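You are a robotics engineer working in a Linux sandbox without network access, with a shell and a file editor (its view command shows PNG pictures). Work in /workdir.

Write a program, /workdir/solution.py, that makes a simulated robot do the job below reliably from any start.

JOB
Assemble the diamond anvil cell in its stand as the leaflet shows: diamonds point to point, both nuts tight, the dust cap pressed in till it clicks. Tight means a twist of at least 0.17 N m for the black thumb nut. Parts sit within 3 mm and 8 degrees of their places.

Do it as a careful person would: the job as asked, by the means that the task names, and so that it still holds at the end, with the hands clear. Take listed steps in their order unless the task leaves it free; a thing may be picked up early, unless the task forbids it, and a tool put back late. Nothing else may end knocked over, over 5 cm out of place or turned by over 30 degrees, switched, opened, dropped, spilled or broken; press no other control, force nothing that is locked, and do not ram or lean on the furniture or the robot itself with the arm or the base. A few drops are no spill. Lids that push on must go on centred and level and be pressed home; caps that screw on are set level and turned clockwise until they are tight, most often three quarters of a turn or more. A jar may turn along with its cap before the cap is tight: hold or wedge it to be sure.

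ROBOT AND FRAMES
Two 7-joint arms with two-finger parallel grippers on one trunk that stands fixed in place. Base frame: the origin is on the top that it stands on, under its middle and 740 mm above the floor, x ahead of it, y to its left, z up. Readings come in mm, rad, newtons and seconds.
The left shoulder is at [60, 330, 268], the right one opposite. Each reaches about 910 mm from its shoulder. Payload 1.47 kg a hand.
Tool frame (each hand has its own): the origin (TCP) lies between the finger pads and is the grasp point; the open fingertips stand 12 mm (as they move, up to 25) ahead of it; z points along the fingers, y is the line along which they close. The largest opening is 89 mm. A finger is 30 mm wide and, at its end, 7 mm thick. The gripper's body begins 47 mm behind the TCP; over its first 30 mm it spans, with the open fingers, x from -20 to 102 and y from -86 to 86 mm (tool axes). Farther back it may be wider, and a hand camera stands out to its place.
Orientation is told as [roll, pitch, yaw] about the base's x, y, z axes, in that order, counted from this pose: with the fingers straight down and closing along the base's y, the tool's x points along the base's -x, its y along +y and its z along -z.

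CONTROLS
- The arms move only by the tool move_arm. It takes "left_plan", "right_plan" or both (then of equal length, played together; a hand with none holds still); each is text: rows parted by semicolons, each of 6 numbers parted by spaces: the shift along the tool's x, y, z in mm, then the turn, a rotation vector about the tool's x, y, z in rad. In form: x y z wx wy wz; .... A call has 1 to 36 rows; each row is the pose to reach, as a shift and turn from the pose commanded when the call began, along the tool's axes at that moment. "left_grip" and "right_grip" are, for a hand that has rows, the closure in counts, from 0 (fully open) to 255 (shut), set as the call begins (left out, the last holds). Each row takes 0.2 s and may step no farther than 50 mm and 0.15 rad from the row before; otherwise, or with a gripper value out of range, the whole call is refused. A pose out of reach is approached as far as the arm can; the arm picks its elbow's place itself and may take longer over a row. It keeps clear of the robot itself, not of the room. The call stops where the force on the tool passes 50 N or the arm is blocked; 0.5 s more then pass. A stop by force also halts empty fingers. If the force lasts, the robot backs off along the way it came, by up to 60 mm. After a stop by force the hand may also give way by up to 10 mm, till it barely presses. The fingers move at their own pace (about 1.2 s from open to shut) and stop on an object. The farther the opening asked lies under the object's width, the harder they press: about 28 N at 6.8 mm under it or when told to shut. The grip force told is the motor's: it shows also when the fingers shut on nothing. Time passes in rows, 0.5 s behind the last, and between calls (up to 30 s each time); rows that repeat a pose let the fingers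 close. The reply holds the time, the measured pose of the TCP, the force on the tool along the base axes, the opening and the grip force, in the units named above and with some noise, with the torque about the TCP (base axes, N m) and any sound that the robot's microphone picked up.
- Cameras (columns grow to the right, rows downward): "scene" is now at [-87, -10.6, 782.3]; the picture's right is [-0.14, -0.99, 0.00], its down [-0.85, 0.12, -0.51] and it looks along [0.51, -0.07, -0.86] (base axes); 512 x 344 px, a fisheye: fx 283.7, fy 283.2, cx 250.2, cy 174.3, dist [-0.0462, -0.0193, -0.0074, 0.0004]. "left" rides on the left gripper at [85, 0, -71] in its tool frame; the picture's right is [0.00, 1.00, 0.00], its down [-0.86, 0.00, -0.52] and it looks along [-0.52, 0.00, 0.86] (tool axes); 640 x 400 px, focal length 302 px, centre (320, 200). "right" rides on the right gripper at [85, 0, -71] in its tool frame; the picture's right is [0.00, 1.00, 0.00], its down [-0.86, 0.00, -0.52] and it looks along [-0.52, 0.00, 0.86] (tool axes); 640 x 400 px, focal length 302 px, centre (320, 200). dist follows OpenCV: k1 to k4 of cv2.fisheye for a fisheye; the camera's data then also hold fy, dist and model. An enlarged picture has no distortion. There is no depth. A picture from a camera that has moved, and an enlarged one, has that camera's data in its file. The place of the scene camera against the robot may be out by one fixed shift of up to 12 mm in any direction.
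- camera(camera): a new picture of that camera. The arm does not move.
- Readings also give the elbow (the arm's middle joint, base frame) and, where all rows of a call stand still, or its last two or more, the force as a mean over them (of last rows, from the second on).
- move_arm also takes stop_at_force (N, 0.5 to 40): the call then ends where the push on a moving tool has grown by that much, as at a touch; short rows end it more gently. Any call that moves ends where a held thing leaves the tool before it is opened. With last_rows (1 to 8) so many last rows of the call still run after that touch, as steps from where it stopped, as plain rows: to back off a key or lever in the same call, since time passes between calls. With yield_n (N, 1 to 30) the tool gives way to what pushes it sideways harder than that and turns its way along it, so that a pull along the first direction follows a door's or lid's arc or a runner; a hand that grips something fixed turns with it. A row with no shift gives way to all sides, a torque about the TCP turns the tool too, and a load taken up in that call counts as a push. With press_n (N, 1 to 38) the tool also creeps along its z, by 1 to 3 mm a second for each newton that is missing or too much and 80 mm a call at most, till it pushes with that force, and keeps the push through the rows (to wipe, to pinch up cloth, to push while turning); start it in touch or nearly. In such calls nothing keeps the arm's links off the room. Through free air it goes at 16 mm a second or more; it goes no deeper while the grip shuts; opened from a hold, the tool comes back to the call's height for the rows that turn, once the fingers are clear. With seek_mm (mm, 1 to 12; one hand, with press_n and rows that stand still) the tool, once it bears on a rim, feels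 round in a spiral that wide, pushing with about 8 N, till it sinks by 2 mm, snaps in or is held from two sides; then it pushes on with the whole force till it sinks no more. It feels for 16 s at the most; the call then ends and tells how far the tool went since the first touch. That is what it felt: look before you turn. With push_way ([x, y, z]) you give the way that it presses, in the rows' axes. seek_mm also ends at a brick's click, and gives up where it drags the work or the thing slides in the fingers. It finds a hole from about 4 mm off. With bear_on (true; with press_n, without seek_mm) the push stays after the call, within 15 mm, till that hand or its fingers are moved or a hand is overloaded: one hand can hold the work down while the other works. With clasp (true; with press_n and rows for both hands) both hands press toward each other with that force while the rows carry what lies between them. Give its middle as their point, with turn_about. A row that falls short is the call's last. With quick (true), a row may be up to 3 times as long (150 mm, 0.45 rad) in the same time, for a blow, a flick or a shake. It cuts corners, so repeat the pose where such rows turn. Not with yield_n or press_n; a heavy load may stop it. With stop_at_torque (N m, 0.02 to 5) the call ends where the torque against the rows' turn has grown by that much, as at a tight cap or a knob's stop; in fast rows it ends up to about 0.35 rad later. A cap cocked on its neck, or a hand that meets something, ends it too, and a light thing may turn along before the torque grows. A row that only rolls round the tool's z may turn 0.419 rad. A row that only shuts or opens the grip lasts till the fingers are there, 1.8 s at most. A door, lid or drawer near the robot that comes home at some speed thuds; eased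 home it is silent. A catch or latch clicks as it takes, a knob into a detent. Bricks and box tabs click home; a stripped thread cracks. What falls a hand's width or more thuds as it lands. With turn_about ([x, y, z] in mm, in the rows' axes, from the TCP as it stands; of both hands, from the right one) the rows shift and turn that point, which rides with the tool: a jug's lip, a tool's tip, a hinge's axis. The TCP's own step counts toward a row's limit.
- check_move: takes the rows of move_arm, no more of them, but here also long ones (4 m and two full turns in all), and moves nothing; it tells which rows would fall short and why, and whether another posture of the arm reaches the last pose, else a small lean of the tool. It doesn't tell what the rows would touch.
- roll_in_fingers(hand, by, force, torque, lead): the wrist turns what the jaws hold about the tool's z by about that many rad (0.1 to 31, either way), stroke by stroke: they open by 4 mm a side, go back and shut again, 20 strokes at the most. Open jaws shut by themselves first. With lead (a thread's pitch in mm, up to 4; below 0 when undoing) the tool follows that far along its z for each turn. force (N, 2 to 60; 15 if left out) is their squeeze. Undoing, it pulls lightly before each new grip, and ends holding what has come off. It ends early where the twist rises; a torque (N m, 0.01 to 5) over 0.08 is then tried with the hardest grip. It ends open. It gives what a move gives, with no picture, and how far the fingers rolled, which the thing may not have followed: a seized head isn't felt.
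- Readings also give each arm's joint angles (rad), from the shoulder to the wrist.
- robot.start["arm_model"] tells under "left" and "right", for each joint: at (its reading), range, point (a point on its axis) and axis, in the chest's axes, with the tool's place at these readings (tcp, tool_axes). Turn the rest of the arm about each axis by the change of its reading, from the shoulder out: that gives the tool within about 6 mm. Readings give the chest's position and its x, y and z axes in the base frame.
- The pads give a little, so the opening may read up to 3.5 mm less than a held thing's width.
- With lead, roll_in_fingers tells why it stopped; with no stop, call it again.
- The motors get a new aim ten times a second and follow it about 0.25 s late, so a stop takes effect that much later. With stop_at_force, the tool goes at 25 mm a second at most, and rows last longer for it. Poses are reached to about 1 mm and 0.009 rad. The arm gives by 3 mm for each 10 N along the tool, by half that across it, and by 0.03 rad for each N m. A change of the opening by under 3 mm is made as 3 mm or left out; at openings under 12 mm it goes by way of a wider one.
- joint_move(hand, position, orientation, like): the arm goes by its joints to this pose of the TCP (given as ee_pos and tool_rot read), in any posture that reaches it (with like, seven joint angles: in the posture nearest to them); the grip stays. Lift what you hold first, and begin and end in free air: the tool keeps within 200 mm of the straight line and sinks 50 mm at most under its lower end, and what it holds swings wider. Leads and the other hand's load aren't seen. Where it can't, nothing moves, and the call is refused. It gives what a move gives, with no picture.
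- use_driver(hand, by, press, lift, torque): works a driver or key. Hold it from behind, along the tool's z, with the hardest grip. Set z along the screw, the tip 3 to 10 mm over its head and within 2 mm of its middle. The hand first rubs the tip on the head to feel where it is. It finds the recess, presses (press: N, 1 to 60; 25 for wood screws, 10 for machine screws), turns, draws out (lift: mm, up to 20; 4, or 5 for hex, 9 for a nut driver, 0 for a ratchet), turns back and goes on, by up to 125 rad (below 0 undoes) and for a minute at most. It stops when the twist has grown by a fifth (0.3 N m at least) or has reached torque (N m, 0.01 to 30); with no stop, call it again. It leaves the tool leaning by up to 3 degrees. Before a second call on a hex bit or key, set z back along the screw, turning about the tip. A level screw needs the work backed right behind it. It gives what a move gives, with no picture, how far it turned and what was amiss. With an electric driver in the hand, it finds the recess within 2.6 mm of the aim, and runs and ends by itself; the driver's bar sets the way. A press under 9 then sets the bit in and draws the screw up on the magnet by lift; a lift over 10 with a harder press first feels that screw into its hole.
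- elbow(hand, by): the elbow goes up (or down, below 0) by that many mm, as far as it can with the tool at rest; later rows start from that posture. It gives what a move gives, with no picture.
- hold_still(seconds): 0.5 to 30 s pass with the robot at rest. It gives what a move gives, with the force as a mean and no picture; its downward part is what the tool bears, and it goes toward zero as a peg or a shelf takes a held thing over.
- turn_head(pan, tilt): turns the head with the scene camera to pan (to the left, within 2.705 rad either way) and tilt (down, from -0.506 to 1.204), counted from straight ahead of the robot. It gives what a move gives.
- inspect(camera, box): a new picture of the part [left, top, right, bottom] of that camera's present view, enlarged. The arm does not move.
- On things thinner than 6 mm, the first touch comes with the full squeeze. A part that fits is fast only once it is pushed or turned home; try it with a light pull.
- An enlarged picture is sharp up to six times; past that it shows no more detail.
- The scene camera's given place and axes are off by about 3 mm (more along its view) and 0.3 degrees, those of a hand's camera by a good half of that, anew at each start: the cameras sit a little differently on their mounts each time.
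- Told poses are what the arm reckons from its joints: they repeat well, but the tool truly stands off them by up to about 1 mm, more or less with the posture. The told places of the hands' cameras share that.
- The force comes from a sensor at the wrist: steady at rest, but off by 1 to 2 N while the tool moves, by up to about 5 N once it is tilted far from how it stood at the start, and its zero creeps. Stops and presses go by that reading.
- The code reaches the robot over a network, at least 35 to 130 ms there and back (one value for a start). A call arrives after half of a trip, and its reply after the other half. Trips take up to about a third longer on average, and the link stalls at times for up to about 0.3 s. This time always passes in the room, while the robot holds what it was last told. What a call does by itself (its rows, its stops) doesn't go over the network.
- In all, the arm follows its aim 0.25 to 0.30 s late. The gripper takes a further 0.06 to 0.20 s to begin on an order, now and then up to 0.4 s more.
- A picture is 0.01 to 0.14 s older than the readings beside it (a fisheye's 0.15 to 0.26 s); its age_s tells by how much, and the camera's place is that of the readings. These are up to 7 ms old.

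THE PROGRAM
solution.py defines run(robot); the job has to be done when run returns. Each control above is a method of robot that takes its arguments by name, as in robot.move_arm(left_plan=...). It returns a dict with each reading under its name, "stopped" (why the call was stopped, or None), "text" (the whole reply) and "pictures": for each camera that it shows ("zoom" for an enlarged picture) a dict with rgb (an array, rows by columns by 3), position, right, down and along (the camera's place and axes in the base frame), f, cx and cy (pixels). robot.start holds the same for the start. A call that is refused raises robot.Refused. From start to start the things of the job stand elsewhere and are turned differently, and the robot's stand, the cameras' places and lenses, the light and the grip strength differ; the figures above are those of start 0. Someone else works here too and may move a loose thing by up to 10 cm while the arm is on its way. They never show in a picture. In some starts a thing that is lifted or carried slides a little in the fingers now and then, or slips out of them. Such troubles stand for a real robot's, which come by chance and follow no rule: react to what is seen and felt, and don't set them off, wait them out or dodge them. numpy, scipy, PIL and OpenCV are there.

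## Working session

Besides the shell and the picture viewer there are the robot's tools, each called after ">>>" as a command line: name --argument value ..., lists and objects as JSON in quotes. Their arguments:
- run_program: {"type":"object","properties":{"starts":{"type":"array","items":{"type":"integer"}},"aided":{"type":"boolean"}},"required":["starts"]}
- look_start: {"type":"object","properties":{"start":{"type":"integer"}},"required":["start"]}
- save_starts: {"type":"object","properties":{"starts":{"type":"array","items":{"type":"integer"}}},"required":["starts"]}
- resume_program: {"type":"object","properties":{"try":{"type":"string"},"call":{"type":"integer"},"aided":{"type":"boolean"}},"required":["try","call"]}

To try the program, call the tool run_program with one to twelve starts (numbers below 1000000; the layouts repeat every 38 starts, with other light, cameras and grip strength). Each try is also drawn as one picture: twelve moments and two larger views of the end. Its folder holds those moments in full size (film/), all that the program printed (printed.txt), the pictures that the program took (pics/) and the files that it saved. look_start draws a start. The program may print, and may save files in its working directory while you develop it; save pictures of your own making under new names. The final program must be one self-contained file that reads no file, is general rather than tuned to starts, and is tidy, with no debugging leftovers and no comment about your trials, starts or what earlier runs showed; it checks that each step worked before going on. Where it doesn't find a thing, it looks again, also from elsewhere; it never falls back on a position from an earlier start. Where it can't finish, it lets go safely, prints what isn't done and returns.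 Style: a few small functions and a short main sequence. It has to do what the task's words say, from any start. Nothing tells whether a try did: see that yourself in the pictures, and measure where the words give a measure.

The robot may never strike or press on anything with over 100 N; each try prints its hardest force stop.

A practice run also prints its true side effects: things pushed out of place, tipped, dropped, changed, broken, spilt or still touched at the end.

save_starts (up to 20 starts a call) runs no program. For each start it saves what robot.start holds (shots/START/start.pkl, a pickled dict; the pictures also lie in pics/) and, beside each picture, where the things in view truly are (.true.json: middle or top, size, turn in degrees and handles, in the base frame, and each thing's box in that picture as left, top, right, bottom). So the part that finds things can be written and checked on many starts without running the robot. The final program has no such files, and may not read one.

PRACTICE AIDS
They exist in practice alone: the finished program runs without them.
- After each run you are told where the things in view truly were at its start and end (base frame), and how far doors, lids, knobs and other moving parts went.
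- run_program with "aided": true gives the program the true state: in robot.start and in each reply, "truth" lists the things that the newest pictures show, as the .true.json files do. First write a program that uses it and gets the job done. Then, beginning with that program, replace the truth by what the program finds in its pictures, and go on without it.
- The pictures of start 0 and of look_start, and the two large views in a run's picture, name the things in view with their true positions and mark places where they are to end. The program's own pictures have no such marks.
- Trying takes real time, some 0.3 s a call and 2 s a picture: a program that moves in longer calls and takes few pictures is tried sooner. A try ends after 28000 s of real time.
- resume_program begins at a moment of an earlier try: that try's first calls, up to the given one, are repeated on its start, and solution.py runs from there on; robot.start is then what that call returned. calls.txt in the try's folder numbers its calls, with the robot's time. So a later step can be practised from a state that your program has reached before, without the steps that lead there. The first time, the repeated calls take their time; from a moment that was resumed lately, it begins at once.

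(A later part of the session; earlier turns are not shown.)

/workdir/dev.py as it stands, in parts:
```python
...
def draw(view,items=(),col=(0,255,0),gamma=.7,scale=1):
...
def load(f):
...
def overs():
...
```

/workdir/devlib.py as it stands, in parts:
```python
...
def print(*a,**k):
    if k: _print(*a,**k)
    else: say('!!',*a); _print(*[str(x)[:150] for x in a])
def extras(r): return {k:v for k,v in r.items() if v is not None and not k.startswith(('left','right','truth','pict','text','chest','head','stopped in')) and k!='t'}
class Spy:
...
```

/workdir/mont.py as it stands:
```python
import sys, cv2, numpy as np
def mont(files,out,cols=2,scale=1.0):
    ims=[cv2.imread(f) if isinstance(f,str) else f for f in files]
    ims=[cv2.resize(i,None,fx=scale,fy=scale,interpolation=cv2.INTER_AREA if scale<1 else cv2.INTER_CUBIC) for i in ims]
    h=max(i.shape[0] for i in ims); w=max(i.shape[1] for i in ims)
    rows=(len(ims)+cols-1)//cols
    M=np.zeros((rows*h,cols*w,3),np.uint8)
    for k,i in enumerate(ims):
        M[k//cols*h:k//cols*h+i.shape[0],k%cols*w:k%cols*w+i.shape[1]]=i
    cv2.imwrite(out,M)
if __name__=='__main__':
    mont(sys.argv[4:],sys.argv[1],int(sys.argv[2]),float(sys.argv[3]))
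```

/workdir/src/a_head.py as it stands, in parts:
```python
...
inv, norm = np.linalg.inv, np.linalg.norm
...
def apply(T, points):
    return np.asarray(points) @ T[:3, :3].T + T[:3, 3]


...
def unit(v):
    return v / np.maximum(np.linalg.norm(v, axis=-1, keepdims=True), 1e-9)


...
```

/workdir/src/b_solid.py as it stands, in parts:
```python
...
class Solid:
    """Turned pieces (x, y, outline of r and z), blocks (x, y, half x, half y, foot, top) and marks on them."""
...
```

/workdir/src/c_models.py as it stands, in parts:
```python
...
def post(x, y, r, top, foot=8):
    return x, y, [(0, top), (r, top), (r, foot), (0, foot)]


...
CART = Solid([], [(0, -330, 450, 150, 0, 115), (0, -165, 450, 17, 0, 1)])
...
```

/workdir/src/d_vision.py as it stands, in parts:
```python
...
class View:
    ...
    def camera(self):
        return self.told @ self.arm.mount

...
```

View /workdir/runs/017_start17/film.png

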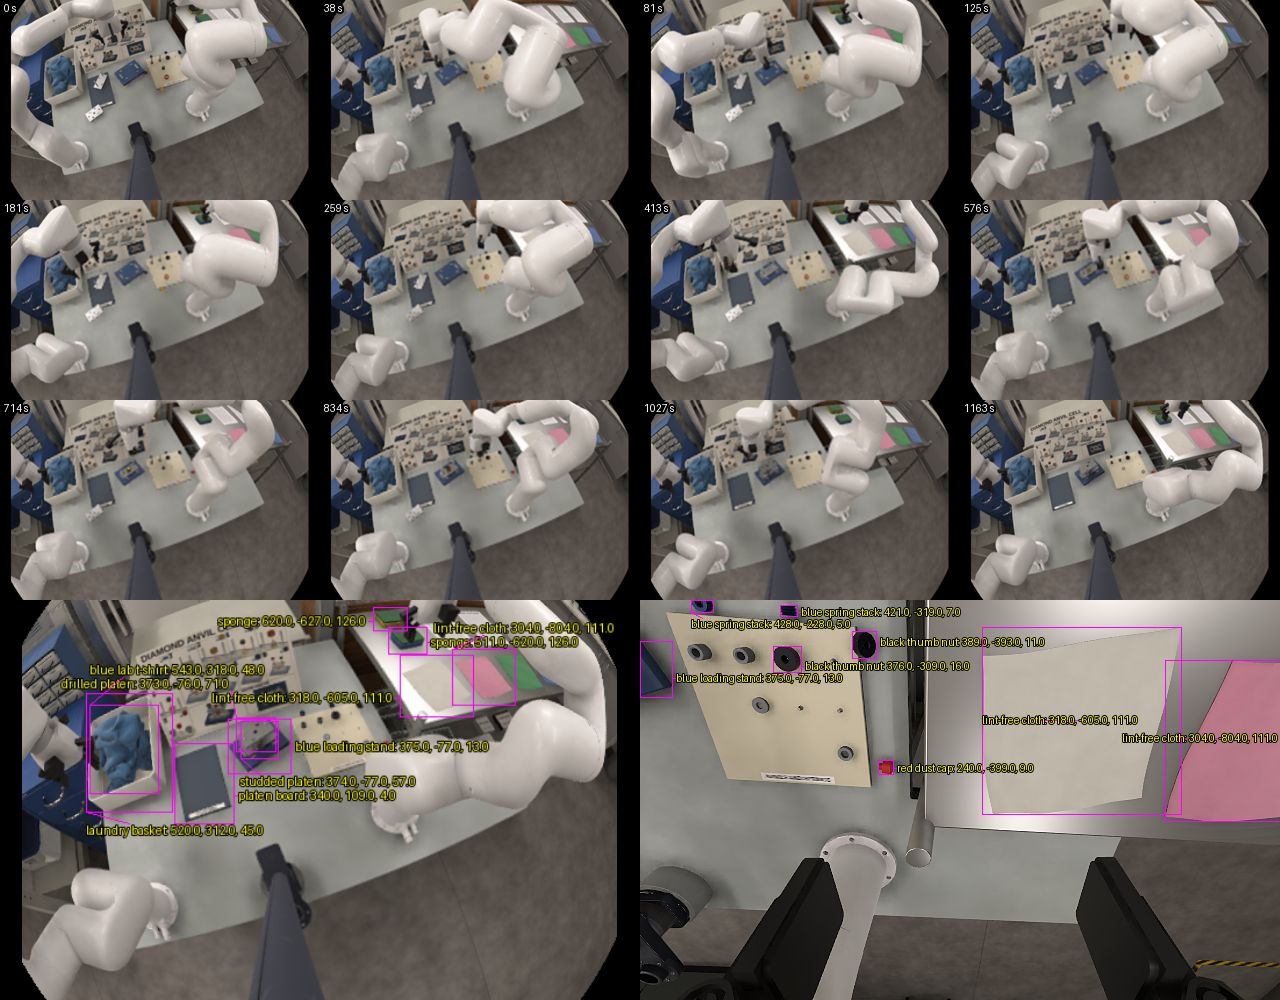

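```bash
cd /workdir && sed -i "s/'stopped in')) and/'stopped in','stops so far','hardest')) and/" devlib.py && sed -i "s/s\/,? ?'hardest press\[^}\]\*\/\/;/s\/,? ?'(hardest press|stops so far)[^}]*\/\/;/" lg && for r in 2 1; do ./lg 017_start$r 'mount left' | grep -vE "w [0-9.]+ $" | grep -E "!!|sf|press|in hand|pick_up|set_down|None|no\)|no:|DRILLED" | grep -v "'sf': 5.*[0-9] $" | head -48; echo; done
```

```text
 examine k2 [275. 155. 8.] -> STUDDED [275.1 155.6 8.6] t0 h92 err [ 0.1 -0.2 0.6] true t0 | STUDDED:412/0.80 DRILLED:254/0.73
 examine k3 [175. 177.5 4. ] -> DRILLED [178. 175.8 6.1] t6 h175 err [ 0.4 -0.2 0.1] true t7 | STUDDED:69/0.43x DRILLED:273/0.77
 pick_up left cost 0.3 [275.1 155.8 36.9] lean [-0.3 -0.1] yaw 92 hold phi 0 at [ 0. 0. 28.3] w48 direct True 0s
 in hand k16 [-0.1 -0.5 -0.1] [-0.4 -0.2 0.2] err [-0.4 0.1 0.1] true t0 STUDDED:166/0.80
 #142 {'sf': 4} [204.4, -51.8, 51.4] F [-1.2, 0.7, -4.4] w 48.0 {'touch'}
 #143 {'press_n': 8, 'seek_mm': 3} [202.4, -49.5, 48.3] F [0.4, -1.6, 2.1] w 48.0 {'went': [-2.1, 2.3, 0.1]}
 #144 {'sf': 4} [202.4, -49.2, 48.3] F [1.0, -2.3, -3.4] w 48.0 {'touch'}
 pick_up right cost 0.2 [202.1 -49.1 47.4] lean [-0.1 -0.1] yaw -162 hold phi 0 at [ 0. 0. 28.3] w48 direct True 0s
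 in hand k19 [ 0. -0.4 -0.3] [ 0.1 -0.1 0.2] err [0.7 0.8 0.1] true t0 STUDDED:150/0.75
 #166 {'sf': 4} [203.5, -52.0, 53.7] F [-0.9, 0.9, -3.6] w 48.0 {'touch'}
 #167 {'press_n': 8, 'seek_mm': 3} [202.9, -50.2, 47.3] F [-0.9, 0.8, -3.3] w 48.0 {'stopped in row 3 (right hand): it sank and bears again, or is held from two sides
 #168 {'sf': 4} [203.0, -50.2, 47.3] F [-0.6, 0.3, -3.3] w 48.0 {'touch'}
 pick_up right cost 1.6 [ 133.9 -148.2 31.6] lean [ -4.9 -36.7] yaw 172 hold phi 0 at [ 0. 0. 26.5] w22 direct True 1s
 in hand k23 [ 0.4 -0.5 -0.2] [ 0.4 -0.4 -0. ] err [0.3 0.5 0.6] true t1 ROCKER:91/0.89
 #195 {'sf': 4} [201.3, -50.8, 59.9] F [-0.5, 0.5, 0.6] w 21.1 {'touch'}
 pick_up right cost 0.1 [ 239.9 -170.6 40.7] lean [0. 0.] yaw -135 hold phi 0 at [ 0. 0. 25.5] w16 direct True 1s
 in hand k27 [ 0.5 -0.4 -0. ] [ 0. -0.2 -0. ] err [ 0.3 0.1 -0. ] true t0 ANVIL:62/0.89
 #222 {'sf': 4} [202.6, -50.9, 68.5] F [-0.2, 0.4, 0.1] w 16.1 {'touch'}
 no: (row 4: joint 2, 4 at its end (1 is at the shoulder); short by 42.0 mm and 0.0 rad; another posture of th
 (14 no)
 pick_up right cost 2.3 [ 153.7 -213.4 38.8] lean [-12.5 8.3] yaw -124 hold phi 15 at [ 9.4 0. 22. ] w24 direct True 5s
 in hand k31 [ 0.1 -0.2 -0.1] [-0.4 0.1 0.1] err [-0.3 0. 0.3] true t15 GASKET:91/0.76
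 #263 {'sf': 4} [199.9, -51.8, 75.6] F [0.5, -0.6, 1.1] w 23.6 {'touch'}
 pick_up right cost 0.2 [ 256.6 -235.4 44.8] lean [0. 0.] yaw -151 hold phi 0 at [ 0. 0. 25.5] w16 direct True 1s
 in hand k35 [ 0.4 -0.2 -0.2] [-0.1 -0.3 0. ] err [0.2 0.3 0.8] true t180 ANVIL:48/0.93
 #290 {'sf': 4} [202.8, -50.7, 87.2] F [-0.1, 0.2, 0.4] w 15.5 {'touch'}
 pick_up right cost 0.5 [ 317. -193.2 81.2] lean [0. 0.] yaw -157 hold phi 0 at [ 0. 0. 43.2] w8 direct True 1s
 in hand k39 [0.3 0.1 0.2] [-0.6 0.1 -0. ] err [-0.3 0.4 -0.4] true t1 PIN:44/0.91
 #317 {'sf': 4} [212.9, -30.0, 94.7] F [-0.3, 0.3, 0.2] w 8.1 {'touch'}
 pick_up right cost 0.5 [ 312.1 -241. 81.1] lean [0. 0.] yaw -166 hold phi 0 at [ 0. 0. 43.2] w8 direct True 1s
 in hand k43 [ 0.1 -0.3 0.1] [0.2 0.5 0. ] err [-0. 0.1 -0.7] true t1 PIN:39/0.87
 #344 {'sf': 4} [192.1, -71.0, 95.0] F [-0.3, 0.2, 0.6] w 8.1 {'touch'}
== step 7 DRILLED call 352 t 627.2 real 853 cpu 97
 examine k46 [178. 175.8 6.1] -> DRILLED [178.1 175.7 6.2] t6 h175 err [ 0.4 -0.3 0.2] true t7 | DRILLED:284/0.78 DRILLED:284/0.78
 no: (row 7: the arm would meet the robot's body; short by 12.0 mm and 0.0 rad; another posture of the arm reac
 (6 no)
 pick_up left cost 2.3 [171.3 172.5 31.8] lean [ 9.4 -17.7] yaw 42 hold phi 15 at [ 1.8 0. 26.6] w48 direct True 1s
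 in hand k47 [-0. 0.2 -0.4] [-0.1 -0.2 0.3] err [ 0.1 -0.8 0.2] true t15 DRILLED:122/0.90
 #378 {'sf': 4} [206.7, -50.2, 101.1] F [-0.4, 0.1, -3.5] w 48.0 {'touch'}
 #379 {'press_n': 8, 'seek_mm': 3} [207.9, -46.8, 92.1] F [1.1, -2.1, -2.6] w 48.0 {'stopped in row 3 (left hand): it sank and bears again, or is held from two sides
 #380 {'sf': 4} [207.7, -47.0, 92.1] F [0.4, -0.6, -2.0] w 48.0 {'touch'}
== step 7 DRILLED call 382 t 683.2 real 985 cpu 99
 examine k49 [203.9 -48.8 66.1] -> None | DRILLED:336/0.91 DRILLED:336/0.91
!! drilled platen: it is not in sight
 examine k51 [252.5 -25. 0. ] -> DRILLED [244.9 -31.1 5. ] t4 h-142 err [ 41.6 16.7 -60. ] true t0 | STUDDED:-9/0.32x DRILLED:69/0.58
== step 7 DRILLED call 409 t 734.2 real 1037 cpu 103
 examine k52 [244.9 -31.1 5. ] -> DRILLED [244.7 -31.2 5. ] t3 h109 err [ 41.5 16.6 -60. ] true t0 | DRILLED:51/0.99 DRILLED:85/0.63
 pick_up right cost 40.8 [237.3 -11.4 21.2] lean [-40.8 -15.8] yaw 108 hold phi 45 at [ 4.1 0. 26.3] w48 direct True 0s

 examine k2 [377.5 152.5 8. ] -> STUDDED [377.3 151.4 8. ] t0 h90 err [ 0.3 -0.5 0. ] true t0 | STUDDED:458/0.86 DRILLED:285/0.78
 examine k3 [207.5 125. 8. ] -> DRILLED [209.3 126.5 6.3] t11 h179 err [ 0.1 -0.5 0.2] true t11 | STUDDED:20/0.37x DRILLED:398/0.96
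 pick_up left cost 0.2 [377. 151.5 36.3] lean [-0.1 -0. ] yaw 90 hold phi 0 at [ 0. 0. 28.3] w48 direct True 0s
 in hand k16 [ 0. 0.1 -0.3] [-0. 0.1 -0.1] err [ 0.2 -0.7 -0.1] true t0 STUDDED:154/0.77
 #142 {'sf': 4} [344.4, 3.3, 50.4] F [0.2, 0.1, -4.0] w 48.0 {'touch'}
 #143 {'press_n': 8, 'seek_mm': 3} [343.6, 3.9, 46.9] F [2.8, -1.3, -4.2] w 48.0 {'stopped in row 3 (left hand): it sank and bears again, or is held from two sides
 #144 {'sf': 4} [343.6, 4.2, 46.9] F [0.5, 0.5, -2.1] w 48.0 {'touch'}
 pick_up right cost 0.8 [ 244.3 -204.9 39.8] lean [0. 0.] yaw -143 hold phi 0 at [ 0. 0. 25.5] w22 direct True 1s
 in hand k20 [-0.3 -0.1 -0. ] [ 0.3 0.1 -0. ] err [-0.4 -0. 0.4] true t1 ROCKER:83/0.82
 #172 {'sf': 4} [343.6, 4.9, 58.8] F [0.0, -0.3, 0.3] w 22.0 {'touch'}
 pick_up right cost 0.1 [ 326.5 -166.3 40.7] lean [0. 0.] yaw -149 hold phi 0 at [ 0. 0. 25.5] w16 direct True 1s
 in hand k24 [-0.1 0.1 0.1] [-0.2 0.2 0. ] err [-0.5 -0.5 0.6] true t0 ANVIL:62/0.88
 #199 {'sf': 4} [345.1, 5.1, 68.5] F [-0.3, -0.5, 0.0] w 16.0 {'touch'}
 pick_up right cost 0.3 [ 207.5 -127. 29.5] lean [ 0. -0.] yaw -65 hold phi 0 at [ 0. 0. 22.1] w24 direct True 1s
!! copper gasket: the fingers did not close on it
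 no: (row 4: the arm would meet the robot's body; short by 70.0 mm and 0.0 rad; another posture of the arm rea
 (17 no)
 pick_up right cost 2.5 [ 178.3 -184.9 30.9] lean [-11.6 9.5] yaw -129 hold phi 15 at [ 9.4 0. 22. ] w24 direct True 5s
 in hand k31 [-0.2 -0.1 0.3] [ 0.1 -0.1 -0. ] err [ 1. -0.6 -0.5] true t15 GASKET:79/0.68
 #276 {'sf': 4} [346.2, 4.1, 76.2] F [-0.1, -0.2, -0.2] w 23.7 {'touch'}
 pick_up right cost 0.2 [ 326. -214.7 44.9] lean [0. 0.] yaw -157 hold phi 0 at [ 0. 0. 25.5] w16 direct True 1s
 in hand k35 [-0.3 0.1 0.5] [0.1 0.2 0. ] err [-0.2 -0.3 0.5] true t180 ANVIL:45/0.82
 #303 {'sf': 4} [343.6, 4.1, 87.4] F [-0.4, -0.3, -0.3] w 16.0 {'touch'}
 pick_up right cost 0.4 [ 381.6 -166.4 81.9] lean [0. 0.] yaw -146 hold phi 0 at [ 0. 0. 43.2] w8 direct True 1s
 in hand k39 [ 0.3 -0.1 -0.6] [ 0.2 -0. -0. ] err [ 0.3 -0.3 1. ] true t1 PIN:31/0.79
 #330 {'sf': 4} [361.8, 18.6, 95.3] F [-0.4, 0.0, -0.4] w 8.0 {'touch'}
 pick_up right cost 0.4 [ 382. -214.4 81.9] lean [-0. 0.] yaw -158 hold phi 0 at [ 0. 0. 43.2] w8 direct True 1s
 in hand k43 [ 0.8 -0.1 -1. ] [-0.2 -0.5 -0. ] err [-0.4 0.2 2.1] true t0 PIN:32/0.82
 #357 {'sf': 4} [326.2, -10.8, 96.3] F [0.1, -0.4, -0.7] w 8.0 {'touch'}
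 #358 {'press_n': 8, 'seek_mm': 3} [328.4, -9.2, 92.0] F [-3.8, -0.5, 8.2] w 8.0 {'went': [1.5, 0.7, -4.0]}
 #359 {'sf': 4} [328.5, -10.1, 91.3] F [-2.7, -0.4, 0.0] w 7.6 {'touch'}
== step 7 DRILLED call 367 t 647.2 real 830 cpu 106
 examine k46 [209.3 126.5 6.3] -> DRILLED [209.3 126.4 6. ] t11 h180 err [ 0.1 -0.6 -0.1] true t11 | DRILLED:381/0.94 DRILLED:381/0.94
 pick_up left cost 0.3 [204.3 126.4 30.9] lean [ -0. -11.3] yaw 81 hold phi 0 at [ 0. 0. 25.3] w48 direct True 0s
 in hand k47 [-0.2 -0.3 -0.2] [ 0.2 0.3 -0.3] err [ 0.1 -0.2 0.6] true t0 DRILLED:118/0.81
 #387 {'sf': 4} [344.4, 3.4, 94.1] F [0.0, -0.3, -2.7] w 48.0 {'touch'}
 #388 {'press_n': 8, 'seek_mm': 3} [343.6, 4.8, 93.6] F [-0.2, -0.8, -0.4] w 48.0 {'stopped in row 3 (left hand): it sank and bears again, or is held from two sides
 #389 {'sf': 4} [344.0, 4.7, 93.7] F [-0.4, -0.7, -1.1] w 48.0 {'touch'}
 #390 {'press_n': 8, 'seek_mm': 3} [345.1, 4.6, 90.4] F [-0.2, 1.2, 4.7] w 48.0 {'went': [0.6, -0.1, -2.6]}
 #391 {'sf': 4} [345.0, 4.8, 90.7] F [-0.3, -0.2, -0.7] w 48.0 {'touch'}
== step 7 DRILLED call 393 t 713.8 real 1002 cpu 107
 examine k49 [345.2 3.8 65.8] -> None | DRILLED:309/0.88 DRILLED:309/0.88
!! drilled platen: it is not in sight
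 examine k51 [317.5 60. 0. ] -> None | STUDDED:-39/0.29x DRILLED:-3/0.34x
 examine k52 [ 390. -180. 0.] -> DRILLED [ 390.8 -182.7 -7.6] t4 h-90 err [ 45.8 -188.2 -72.6] true t0 | STUDDED:-30/0.25x DRILLED:50/0.95
== step 7 DRILLED call 426 t 771.8 real 1062 cpu 114
 examine k53 [ 390.8 -182.7 -7.6] -> DRILLED [ 393.5 -183.4 -5. ] t1 h90 err [ 48.6 -188.5 -70. ] true t0 | DRILLED:46/0.53 DRILLED:45/0.80
 pick_up right cost 31.9 [ 393.7 -183.7 20.3] lean [0.7 0.5] yaw -90 hold phi 0 at [ 0. 0. 25.3] w48 direct True 1s
```

```bash
cd /workdir && export OMP_NUM_THREADS=1 OPENBLAS_NUM_THREADS=1 && python3 - <<'E'
from dev import *
O,W=overs(); FX={**pickle.load(open('fix0.pkl','rb')),**pickle.load(open('fix1.pkl','rb'))}
V,_=O['015_start17']; b=FX['015_start17'][0]
def ray(v,px): return v.camera[:3,3],unit(v.camera[:3,:3]@np.r_[(np.array(px)-v.middle)/v.f,1])
def tri(rs):
    A=sum(np.eye(3)-np.outer(d,d) for o,d in rs); return np.linalg.solve(A,sum((np.eye(3)-np.outer(d,d))@o for o,d in rs))
p=tri([ray(V[4],(1212-640,635-400)),ray(V[5],(1560-1280,773-400))]); q=apply(inv(b),p); print(p,q)
S=Solid([post(q[0],q[1],12.5,q[2],0)],CART.blocks[:1])
ims=[]
for run in ('015_start1','015_start14','015_start11'):
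    V,_=O[run]; ims+=[draw(v,[(S,FX[run][0])]) for v in V[3:]]
mont(ims,'v/a.png',3,.75)
E
```

```text
[ 212.4  -460.85  159.09] [ -88.68 -186.37  159.11]
```

View /workdir/v/a.png

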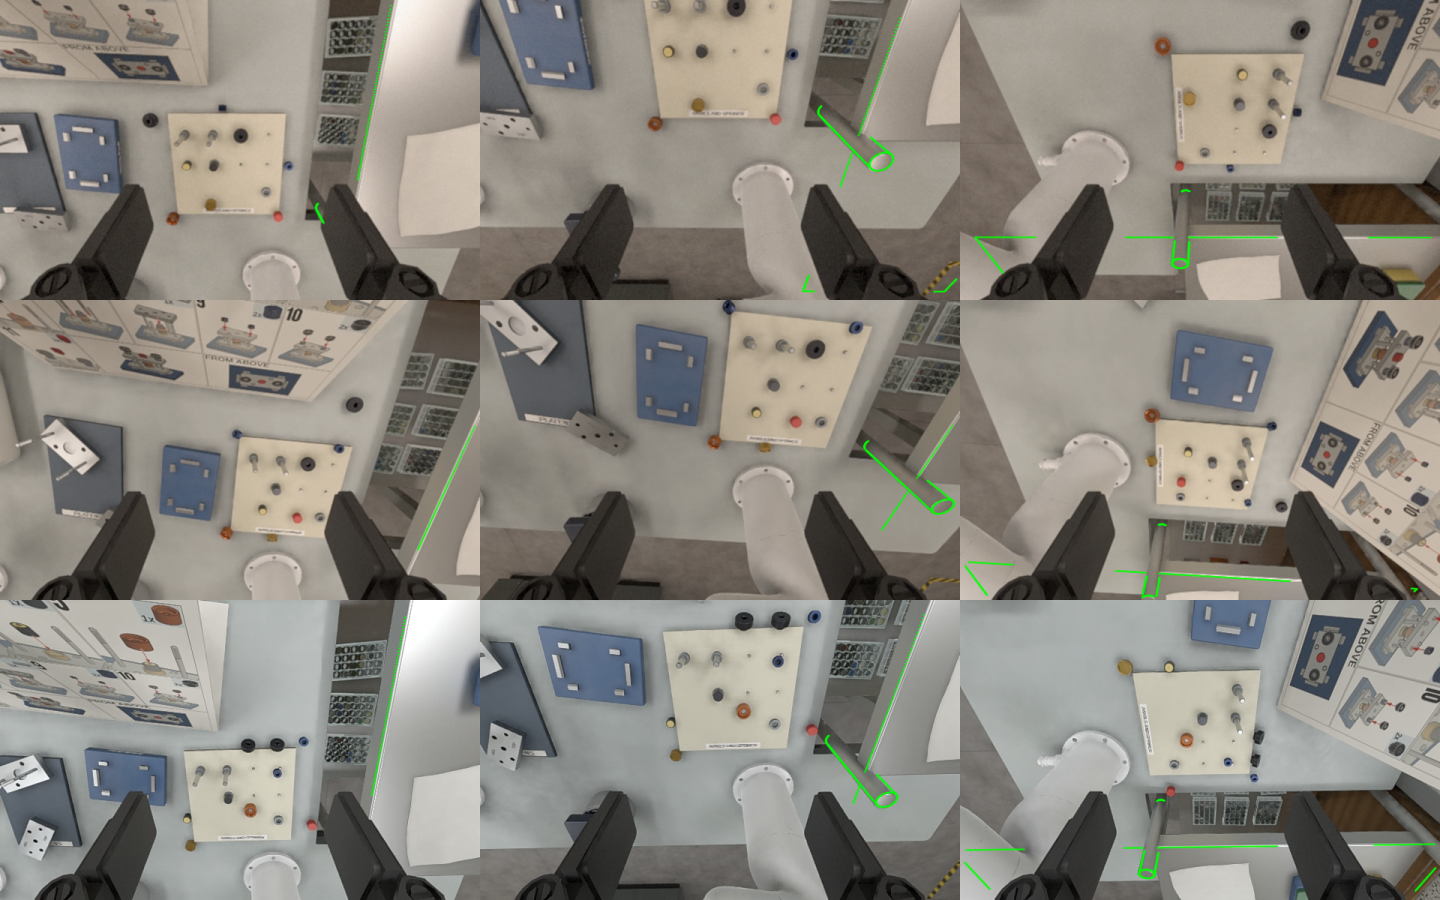

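```bash
cd /workdir && ls && wc -l src/*.py && cat src/a_head.py src/b_solid.py src/c_models.py
```

```text
__pycache__
data.py
dev.py
devlib.py
dims.pkl
dims.py
ed.py
fix.pkl
fix0.pkl
fix1.pkl
kv.py
lg
lib0.py
mk.sh
mont.py
mounts.pkl
pics
poses.pkl
runs
shots
solution.py
src
start0
t1.pkl
t1.py
t10.py
t11.py
t12.py
t13.py
t14.py
t15.py
t16.py
t2.py
t3.py
t4.py
t5.py
t6.py
t7.py
t8.py
t9.py
tr.py
v
x1.py
x2.py
x3.py
  113 src/a_head.py
   88 src/b_solid.py
   74 src/c_models.py
  228 src/d_vision.py
  122 src/e_arm.py
   69 src/f_ground.py
  119 src/g_bench.py
  122 src/h_survey.py
  159 src/i_hands.py
   72 src/j_main.py
 1166 total
"""Assemble the diamond anvil cell in its loading stand, in the leaflet's order.

Every thing is found by fitting a model of its edges to pictures from the hand cameras.
Lengths are in mm, angles in rad; a pose is a 4 x 4 matrix in the base frame.
"""
import copy
from collections import Counter, namedtuple
from functools import lru_cache
from itertools import product

import cv2
import numpy as np
from scipy import ndimage
from scipy.spatial.transform import Rotation

PI = np.pi
UP = np.array([0.0, 0.0, 1.0])
SIDES, CORNERS = (1, -1), ((1, 1), (1, -1), (-1, 1), (-1, -1))
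inv, norm = np.linalg.inv, np.linalg.norm


class Trouble(Exception):
    """A step did not work out as planned."""


# ---------------------------------------------------------------- geometry

def pose(at=(0, 0, 0), turn=(0, 0, 0)):
    """The pose with this origin and this rotation vector."""
    T = np.eye(4)
    T[:3, :3] = Rotation.from_rotvec(turn).as_matrix()
    T[:3, 3] = at
    return T


def spin(angle):
    return pose(turn=(0, 0, angle))


def shifted(T, by):
    return pose(by) @ T


def moved_to(T, at):
    return shifted(T, np.asarray(at) - T[:3, 3])


def along(T, by):
    return T @ pose((0, 0, by))


def apply(T, points):
    return np.asarray(points) @ T[:3, :3].T + T[:3, 3]


def rotvec(T):
    return Rotation.from_matrix(T[:3, :3]).as_rotvec()


def unit(v):
    return v / np.maximum(np.linalg.norm(v, axis=-1, keepdims=True), 1e-9)


def wrap(angle, period=2 * PI):
    return (angle + period / 2) % period - period / 2


def heading(v):
    return np.arctan2(v[1], v[0])


def tilt(T):
    return np.arccos(np.clip(T[2, 2], -1, 1))


def apart(a, b):
    """Level distance between two points."""
    return np.hypot(a[0] - b[0], a[1] - b[1])


def leaning(angle, toward):
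    """The rotation that leans the z axis by an angle toward a heading."""
    return pose(turn=angle * np.array([-np.sin(toward), np.cos(toward), 0]))


def leanings(angles, spacing):
    """Rotations that spread the z axis evenly over the cones of these angles."""
    return [leaning(a, h) for a in angles
            for h in np.linspace(0, 2 * PI, max(1, round(2 * PI * np.sin(a) / spacing)), endpoint=False)]


def grid(centre, half, cell):
    """Points on the level plane through centre; rows run along x, columns along y."""
    n = round(half / cell)
    return np.moveaxis(np.mgrid[-n:n + 1, -n:n + 1, :1][..., 0], 0, -1) * cell + centre


def disc(radius):
    return (np.hypot(*np.mgrid[-radius:radius + 1, -radius:radius + 1]) < radius + 0.5).astype(np.uint8)


def peaks(values, points, count, spacing):
    """The highest values on a grid of points, with their points, some way apart."""
    found = []
    for _ in range(count):
        at = np.unravel_index(values.argmax(), values.shape)
        found.append((values[at], points[at]))
        values = np.where(norm((points - points[at])[..., :2], axis=-1) < spacing, -np.inf, values)
    return found


FLIP = pose(turn=(0, PI, 0))


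# ---------------------------------------------------------------- shapes

ALONG = (np.arange(8) + 0.5) / 8


def line(a, b, piece=12):
    """A straight edge as pieces of eight points each."""
    n = int(np.ceil(norm(np.subtract(b, a)) / piece - 0.25)) or 1
    return np.add(a, ((np.arange(n)[:, None] + ALONG) / n)[..., None] * np.subtract(b, a))


def circle(x, y, z, r):
    n = 16 if r > 6.2 else 8
    a = (np.arange(n)[:, None] + ALONG) * 2 * PI / n
    return np.stack([x + r * np.cos(a), y + r * np.sin(a), z + 0 * a], -1)


def rectangle(x, y, z, dx, dy):
    c = [(x - dx, y - dy, z), (x + dx, y - dy, z), (x + dx, y + dy, z), (x - dx, y + dy, z)]
    return np.concatenate([line(c[i - 1], c[i]) for i in range(4)])


class Solid:
    """Turned pieces (x, y, outline of r and z), blocks (x, y, half x, half y, foot, top) and marks on them."""

    def __init__(self, turned=(), blocks=(), marks=()):
        self.turned = [(x, y, np.array(o, float)) for x, y, o in turned]
        self.blocks = list(blocks)
        edges = list(marks) + [circle(x, y, z, r) for x, y, o in self.turned for r, z in o if r > 0]
        edges += [rectangle(x, y, top, dx, dy) for x, y, dx, dy, _, top in blocks]
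        self.creases = np.concatenate(edges)
        self.pieces = [np.concatenate([circle(x, y, z, r)[:, 0] for r, z in o]) for x, y, o in self.turned]
        self.pieces += [np.array([(x + s * dx, y + t * dy, z) for s, t in CORNERS for z in ends])
                        for x, y, dx, dy, *ends in blocks]
        self.face = self.blocks[0][5] if blocks else 0
        self.sections = [self.section(o) for _, _, o in self.turned]

    @staticmethod
    def section(outline):
        """The filled outline on a grid of 0.1 mm, a little shrunk, and the height of its first row."""
        foot = outline[:, 1].min() - 0.5
        cells = np.round((outline - (0, foot)) * 10).astype(np.int32)
        grid = cv2.fillPoly(np.zeros(cells.max(0)[::-1] + 5, np.uint8), [cells], 1)
        return cv2.erode(grid, np.ones((5, 5), np.uint8)) > 0, foot

    def contains(self, p):
        hit = np.zeros(p.shape[:-1], bool)
        for (x, y, _), (grid, foot) in zip(self.turned, self.sections):
            r = np.minimum(np.hypot(p[..., 0] - x, p[..., 1] - y) * 10 + 0.5, grid.shape[1] - 1)
            hit |= grid[np.clip((p[..., 2] - foot) * 10 + 0.5, 0, len(grid) - 1).astype(int), r.astype(int)]
        for x, y, dx, dy, foot, top in self.blocks:
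            hit |= (abs(p - (x, y, (foot + top) / 2)) < (dx - 0.15, dy - 0.15, (top - foot) / 2 - 0.15)).all(-1)
        return hit

    def hides(self, points, eye, depths=np.geomspace(0.4, 30, 16)):
        return self.contains(points[:, None] + depths[:, None] * unit(eye - points)[:, None]).any(1)

    def edges(self, eye):
        """The pieces of edge that show from a point of view."""
        edges = [self.creases]
        for x, y, outline in self.turned:
            for (r, top), (r2, foot) in zip(outline, outline[1:]):
                if r == r2 and top - foot > 3:
                    half = np.arccos(min(1, r / max(apart(eye, (x, y)), 1e-6)))
                    for a in heading(eye - (x, y, 0)) + np.array([half, -half]):
                        at = (x + r * np.cos(a), y + r * np.sin(a))
                        edges.append(line((*at, foot), (*at, top), 6))
        edges = np.concatenate(edges)
        return edges[~self.hides(edges[:, [1, 6]].reshape(-1, 3), eye).reshape(-1, 2).any(1)]



class Thing:
    """A solid at a pose."""

    def __init__(self, solid, T):
        self.solid, self.pose = solid, T

    @property
    def at(self):
        return self.pose[:3, 3]

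    def pieces(self, grown=0):
        return [apply(self.pose, p + grown * unit(p - p.mean(0))) for p in self.solid.pieces]

    def points(self, grown=0):
        return np.concatenate(self.pieces(grown))


def turned(*outline, marks=()):
    return Solid([(0, 0, outline)], marks=marks)


def post(x, y, r, top, foot=8):
    return x, y, [(0, top), (r, top), (r, foot), (0, foot)]


def mirrored(*upper):
    """An outline whose lower half mirrors this upper half."""
    return [*upper, *[(r, -z) for r, z in upper[::-1]]]


STUD_X, PIN_XY = 34, 16.5
PIN_HOLES = [circle(s * PIN_XY, s * PIN_XY, 12, 4.3) for s in SIDES]
GUIDES = Solid([], [*[(s * 51, 0, 3, 16, 19, 25) for s in SIDES], *[(s * 35, t * 30, 7, 3, 19, 25) for s, t in CORNERS]],
               [*[line((s * 45.5, -16, 22.5), (s * 45.5, 16, 22.5)) for s in SIDES],
                *[line((s * 28, t * 24.5, 22.5), (s * 42, t * 24.5, 22.5)) for s, t in CORNERS]])
STAND = Solid([], [(0, 0, 69.5, 49.5, 0, 18), *GUIDES.blocks])
STUDDED = Solid([(s * STUD_X, 0, [(0, 76.3), (2, 76.3), (2.9, 75.3), (2.9, 12), (0, 12)]) for s in SIDES],
                [(0, 0, 45, 24, 0, 12)], [circle(0, 0, 12, 11.3), *PIN_HOLES])
DRILLED = Solid([], [(0, 0, 45, 24, 0, 12)],
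                [circle(0, 0, 12, 4.85), *[circle(s * STUD_X, 0, 12, 3.65) for s in SIDES], *PIN_HOLES])
ROCKER = turned((0, 3), (8.35, 3), (8.35, 5.3), (9, 6), (11, 6), (11, -4.8), (9.8, -6), (0, -6))
ANVIL = turned(*mirrored((0, 7), (7, 7), (8, 6)), marks=[circle(0, 0, 7.05, 5.85)])
GASKET = turned(*mirrored((0, 0.1), (3.5, 0.1), (3.5, 1.9), (8.35, 1.9), (8.35, 5.8), (9.55, 7.1), (11.7, 7.1), (12, 6.6)))
SPRING = turned(*mirrored((3.45, 3.5), (4.35, 4.5), (7.8, 4.5)), marks=[circle(0, 0, s * 1.5, 7.8) for s in SIDES])
NUT = turned((3.35, 6.4), (4.35, 7.5), (12.2, 7.5), (12.5, 7), (12.5, -2.2), (12.2, -2.7), (7, -2.7), (7, -7.5),
             (4.35, -7.5), (3.35, -6.4))
CAP = turned((0, 9.3), (7.5, 9.3), (9, 7.8), (9, -3.3), (4.7, -3.3), (4.7, -8.2), (3.7, -9.3), (0, -9.3))
PIN = turned(*mirrored((0, 30), (2.7, 30), (4, 28)))

PIN_HOLDERS, CAP_CUP = [(64, 72), (64, 24)], (-48, -72)
ANVIL_BOARD = Solid([*[post(x, y, 7.3, 22) for x, y in PIN_HOLDERS], post(*CAP_CUP, 9, 16), post(8, 24, 9, 12),
                     *[post(x, y, 2.5, 16) for x in (8, 64) for y in (-24, -72)]], [(0, 0, 100, 100, 0, 8)])
PLATEN_BOARD = Solid([], [(0, 0, 100, 65, 0, 8)])
BASKET = Solid([], [(0, 0, 150, 115, 0, 90)])
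LEAFLET_RIM = Solid(marks=[line((0, -210, 0), (0, 210, 0)), *[line((0, s * 210, 0), (110, s * 210, 180)) for s in SIDES]])
LEAFLET = Solid([], [(x, 0, 10, 220, 0, 1.6 * x + 25) for x in range(0, 200, 20)])
CART = Solid([], [(0, -330, 450, 150, 0, 115), (0, -165, 450, 17, 0, 1)])
ROBOT = Solid([*[post(60, s * 330, r, top, 0) for s in SIDES for r, top in ((64, 12), (46, 330))], post(0, 0, 55, 700, 0)])

# width: between the fingers; band: the stretch of its axis that they can grip; bite: how much of that is free at its seat;
# run: how far it slides to its seat; steady: the tilt from which it drops back upright; colours: see tints().
Kind = namedtuple("Kind", "name width band bite run steady colours")
GOLD, STEEL = (0.17, -0.45, 0.3), (0.02, 0.06, -0.7)
KINDS = {
    STUDDED: Kind("studded platen", 48, (0, 12), 7, 6, 0.15, []),
    DRILLED: Kind("drilled platen", 48, (0, 12), 9, 31, 0.15, []),
    ROCKER: Kind("brass rocker", 22, (-4.8, 6), 6, 4, 0.6, [(0.27, -0.74, -0.2)]),
    ANVIL: Kind("diamond anvil", 16, (-6, 6), 6, 5, 0.5, [STEEL, GOLD]),
    GASKET: Kind("copper gasket", 24, (-6.6, 6.6), 9, 7, 0.6, [(0.65, -0.57, -0.45)]),
    PIN: Kind("guide pin", 8, (-28, 28), 10, 9, 0, []),
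    SPRING: Kind("spring stack", 15.6, (-4.5, 4.5), 6.5, 19, 0.6, [(-0.17, 0.36, -0.9)]),
    NUT: Kind("thumb nut", 25, (-2.2, 7), 8, 2, 0.4, [(0.04, 0.06, -1.15)]),
    CAP: Kind("dust cap", 18, (-3.3, 7.8), 7, 6, 0.18, [(1.0, -0.08, -0.2)]),
}
PLATENS, EITHER_WAY_UP = (STUDDED, DRILLED), (GASKET, SPRING, PIN)

# The leaflet's steps: each part and its seat in the stand's frame.
STEPS = [
    Thing(STUDDED, pose((0, 0, 19))),
    Thing(ROCKER, pose((0, 0, 33))),
    Thing(ANVIL, pose((0, 0, 43))),
    Thing(GASKET, pose((0, 0, 52))),
    Thing(ANVIL, pose((0, 0, 61)) @ FLIP),
    *[Thing(PIN, pose((s * PIN_XY, s * PIN_XY, 52))) for s in SIDES],
    Thing(DRILLED, pose((0, 0, 65))),
    *[Thing(SPRING, pose((s * STUD_X, 0, 81.5))) for s in SIDES],
    *[Thing(NUT, pose((s * STUD_X, 0, 93.5))) for s in SIDES],
    Thing(CAP, pose((0, 0, 80.3))),
]
```

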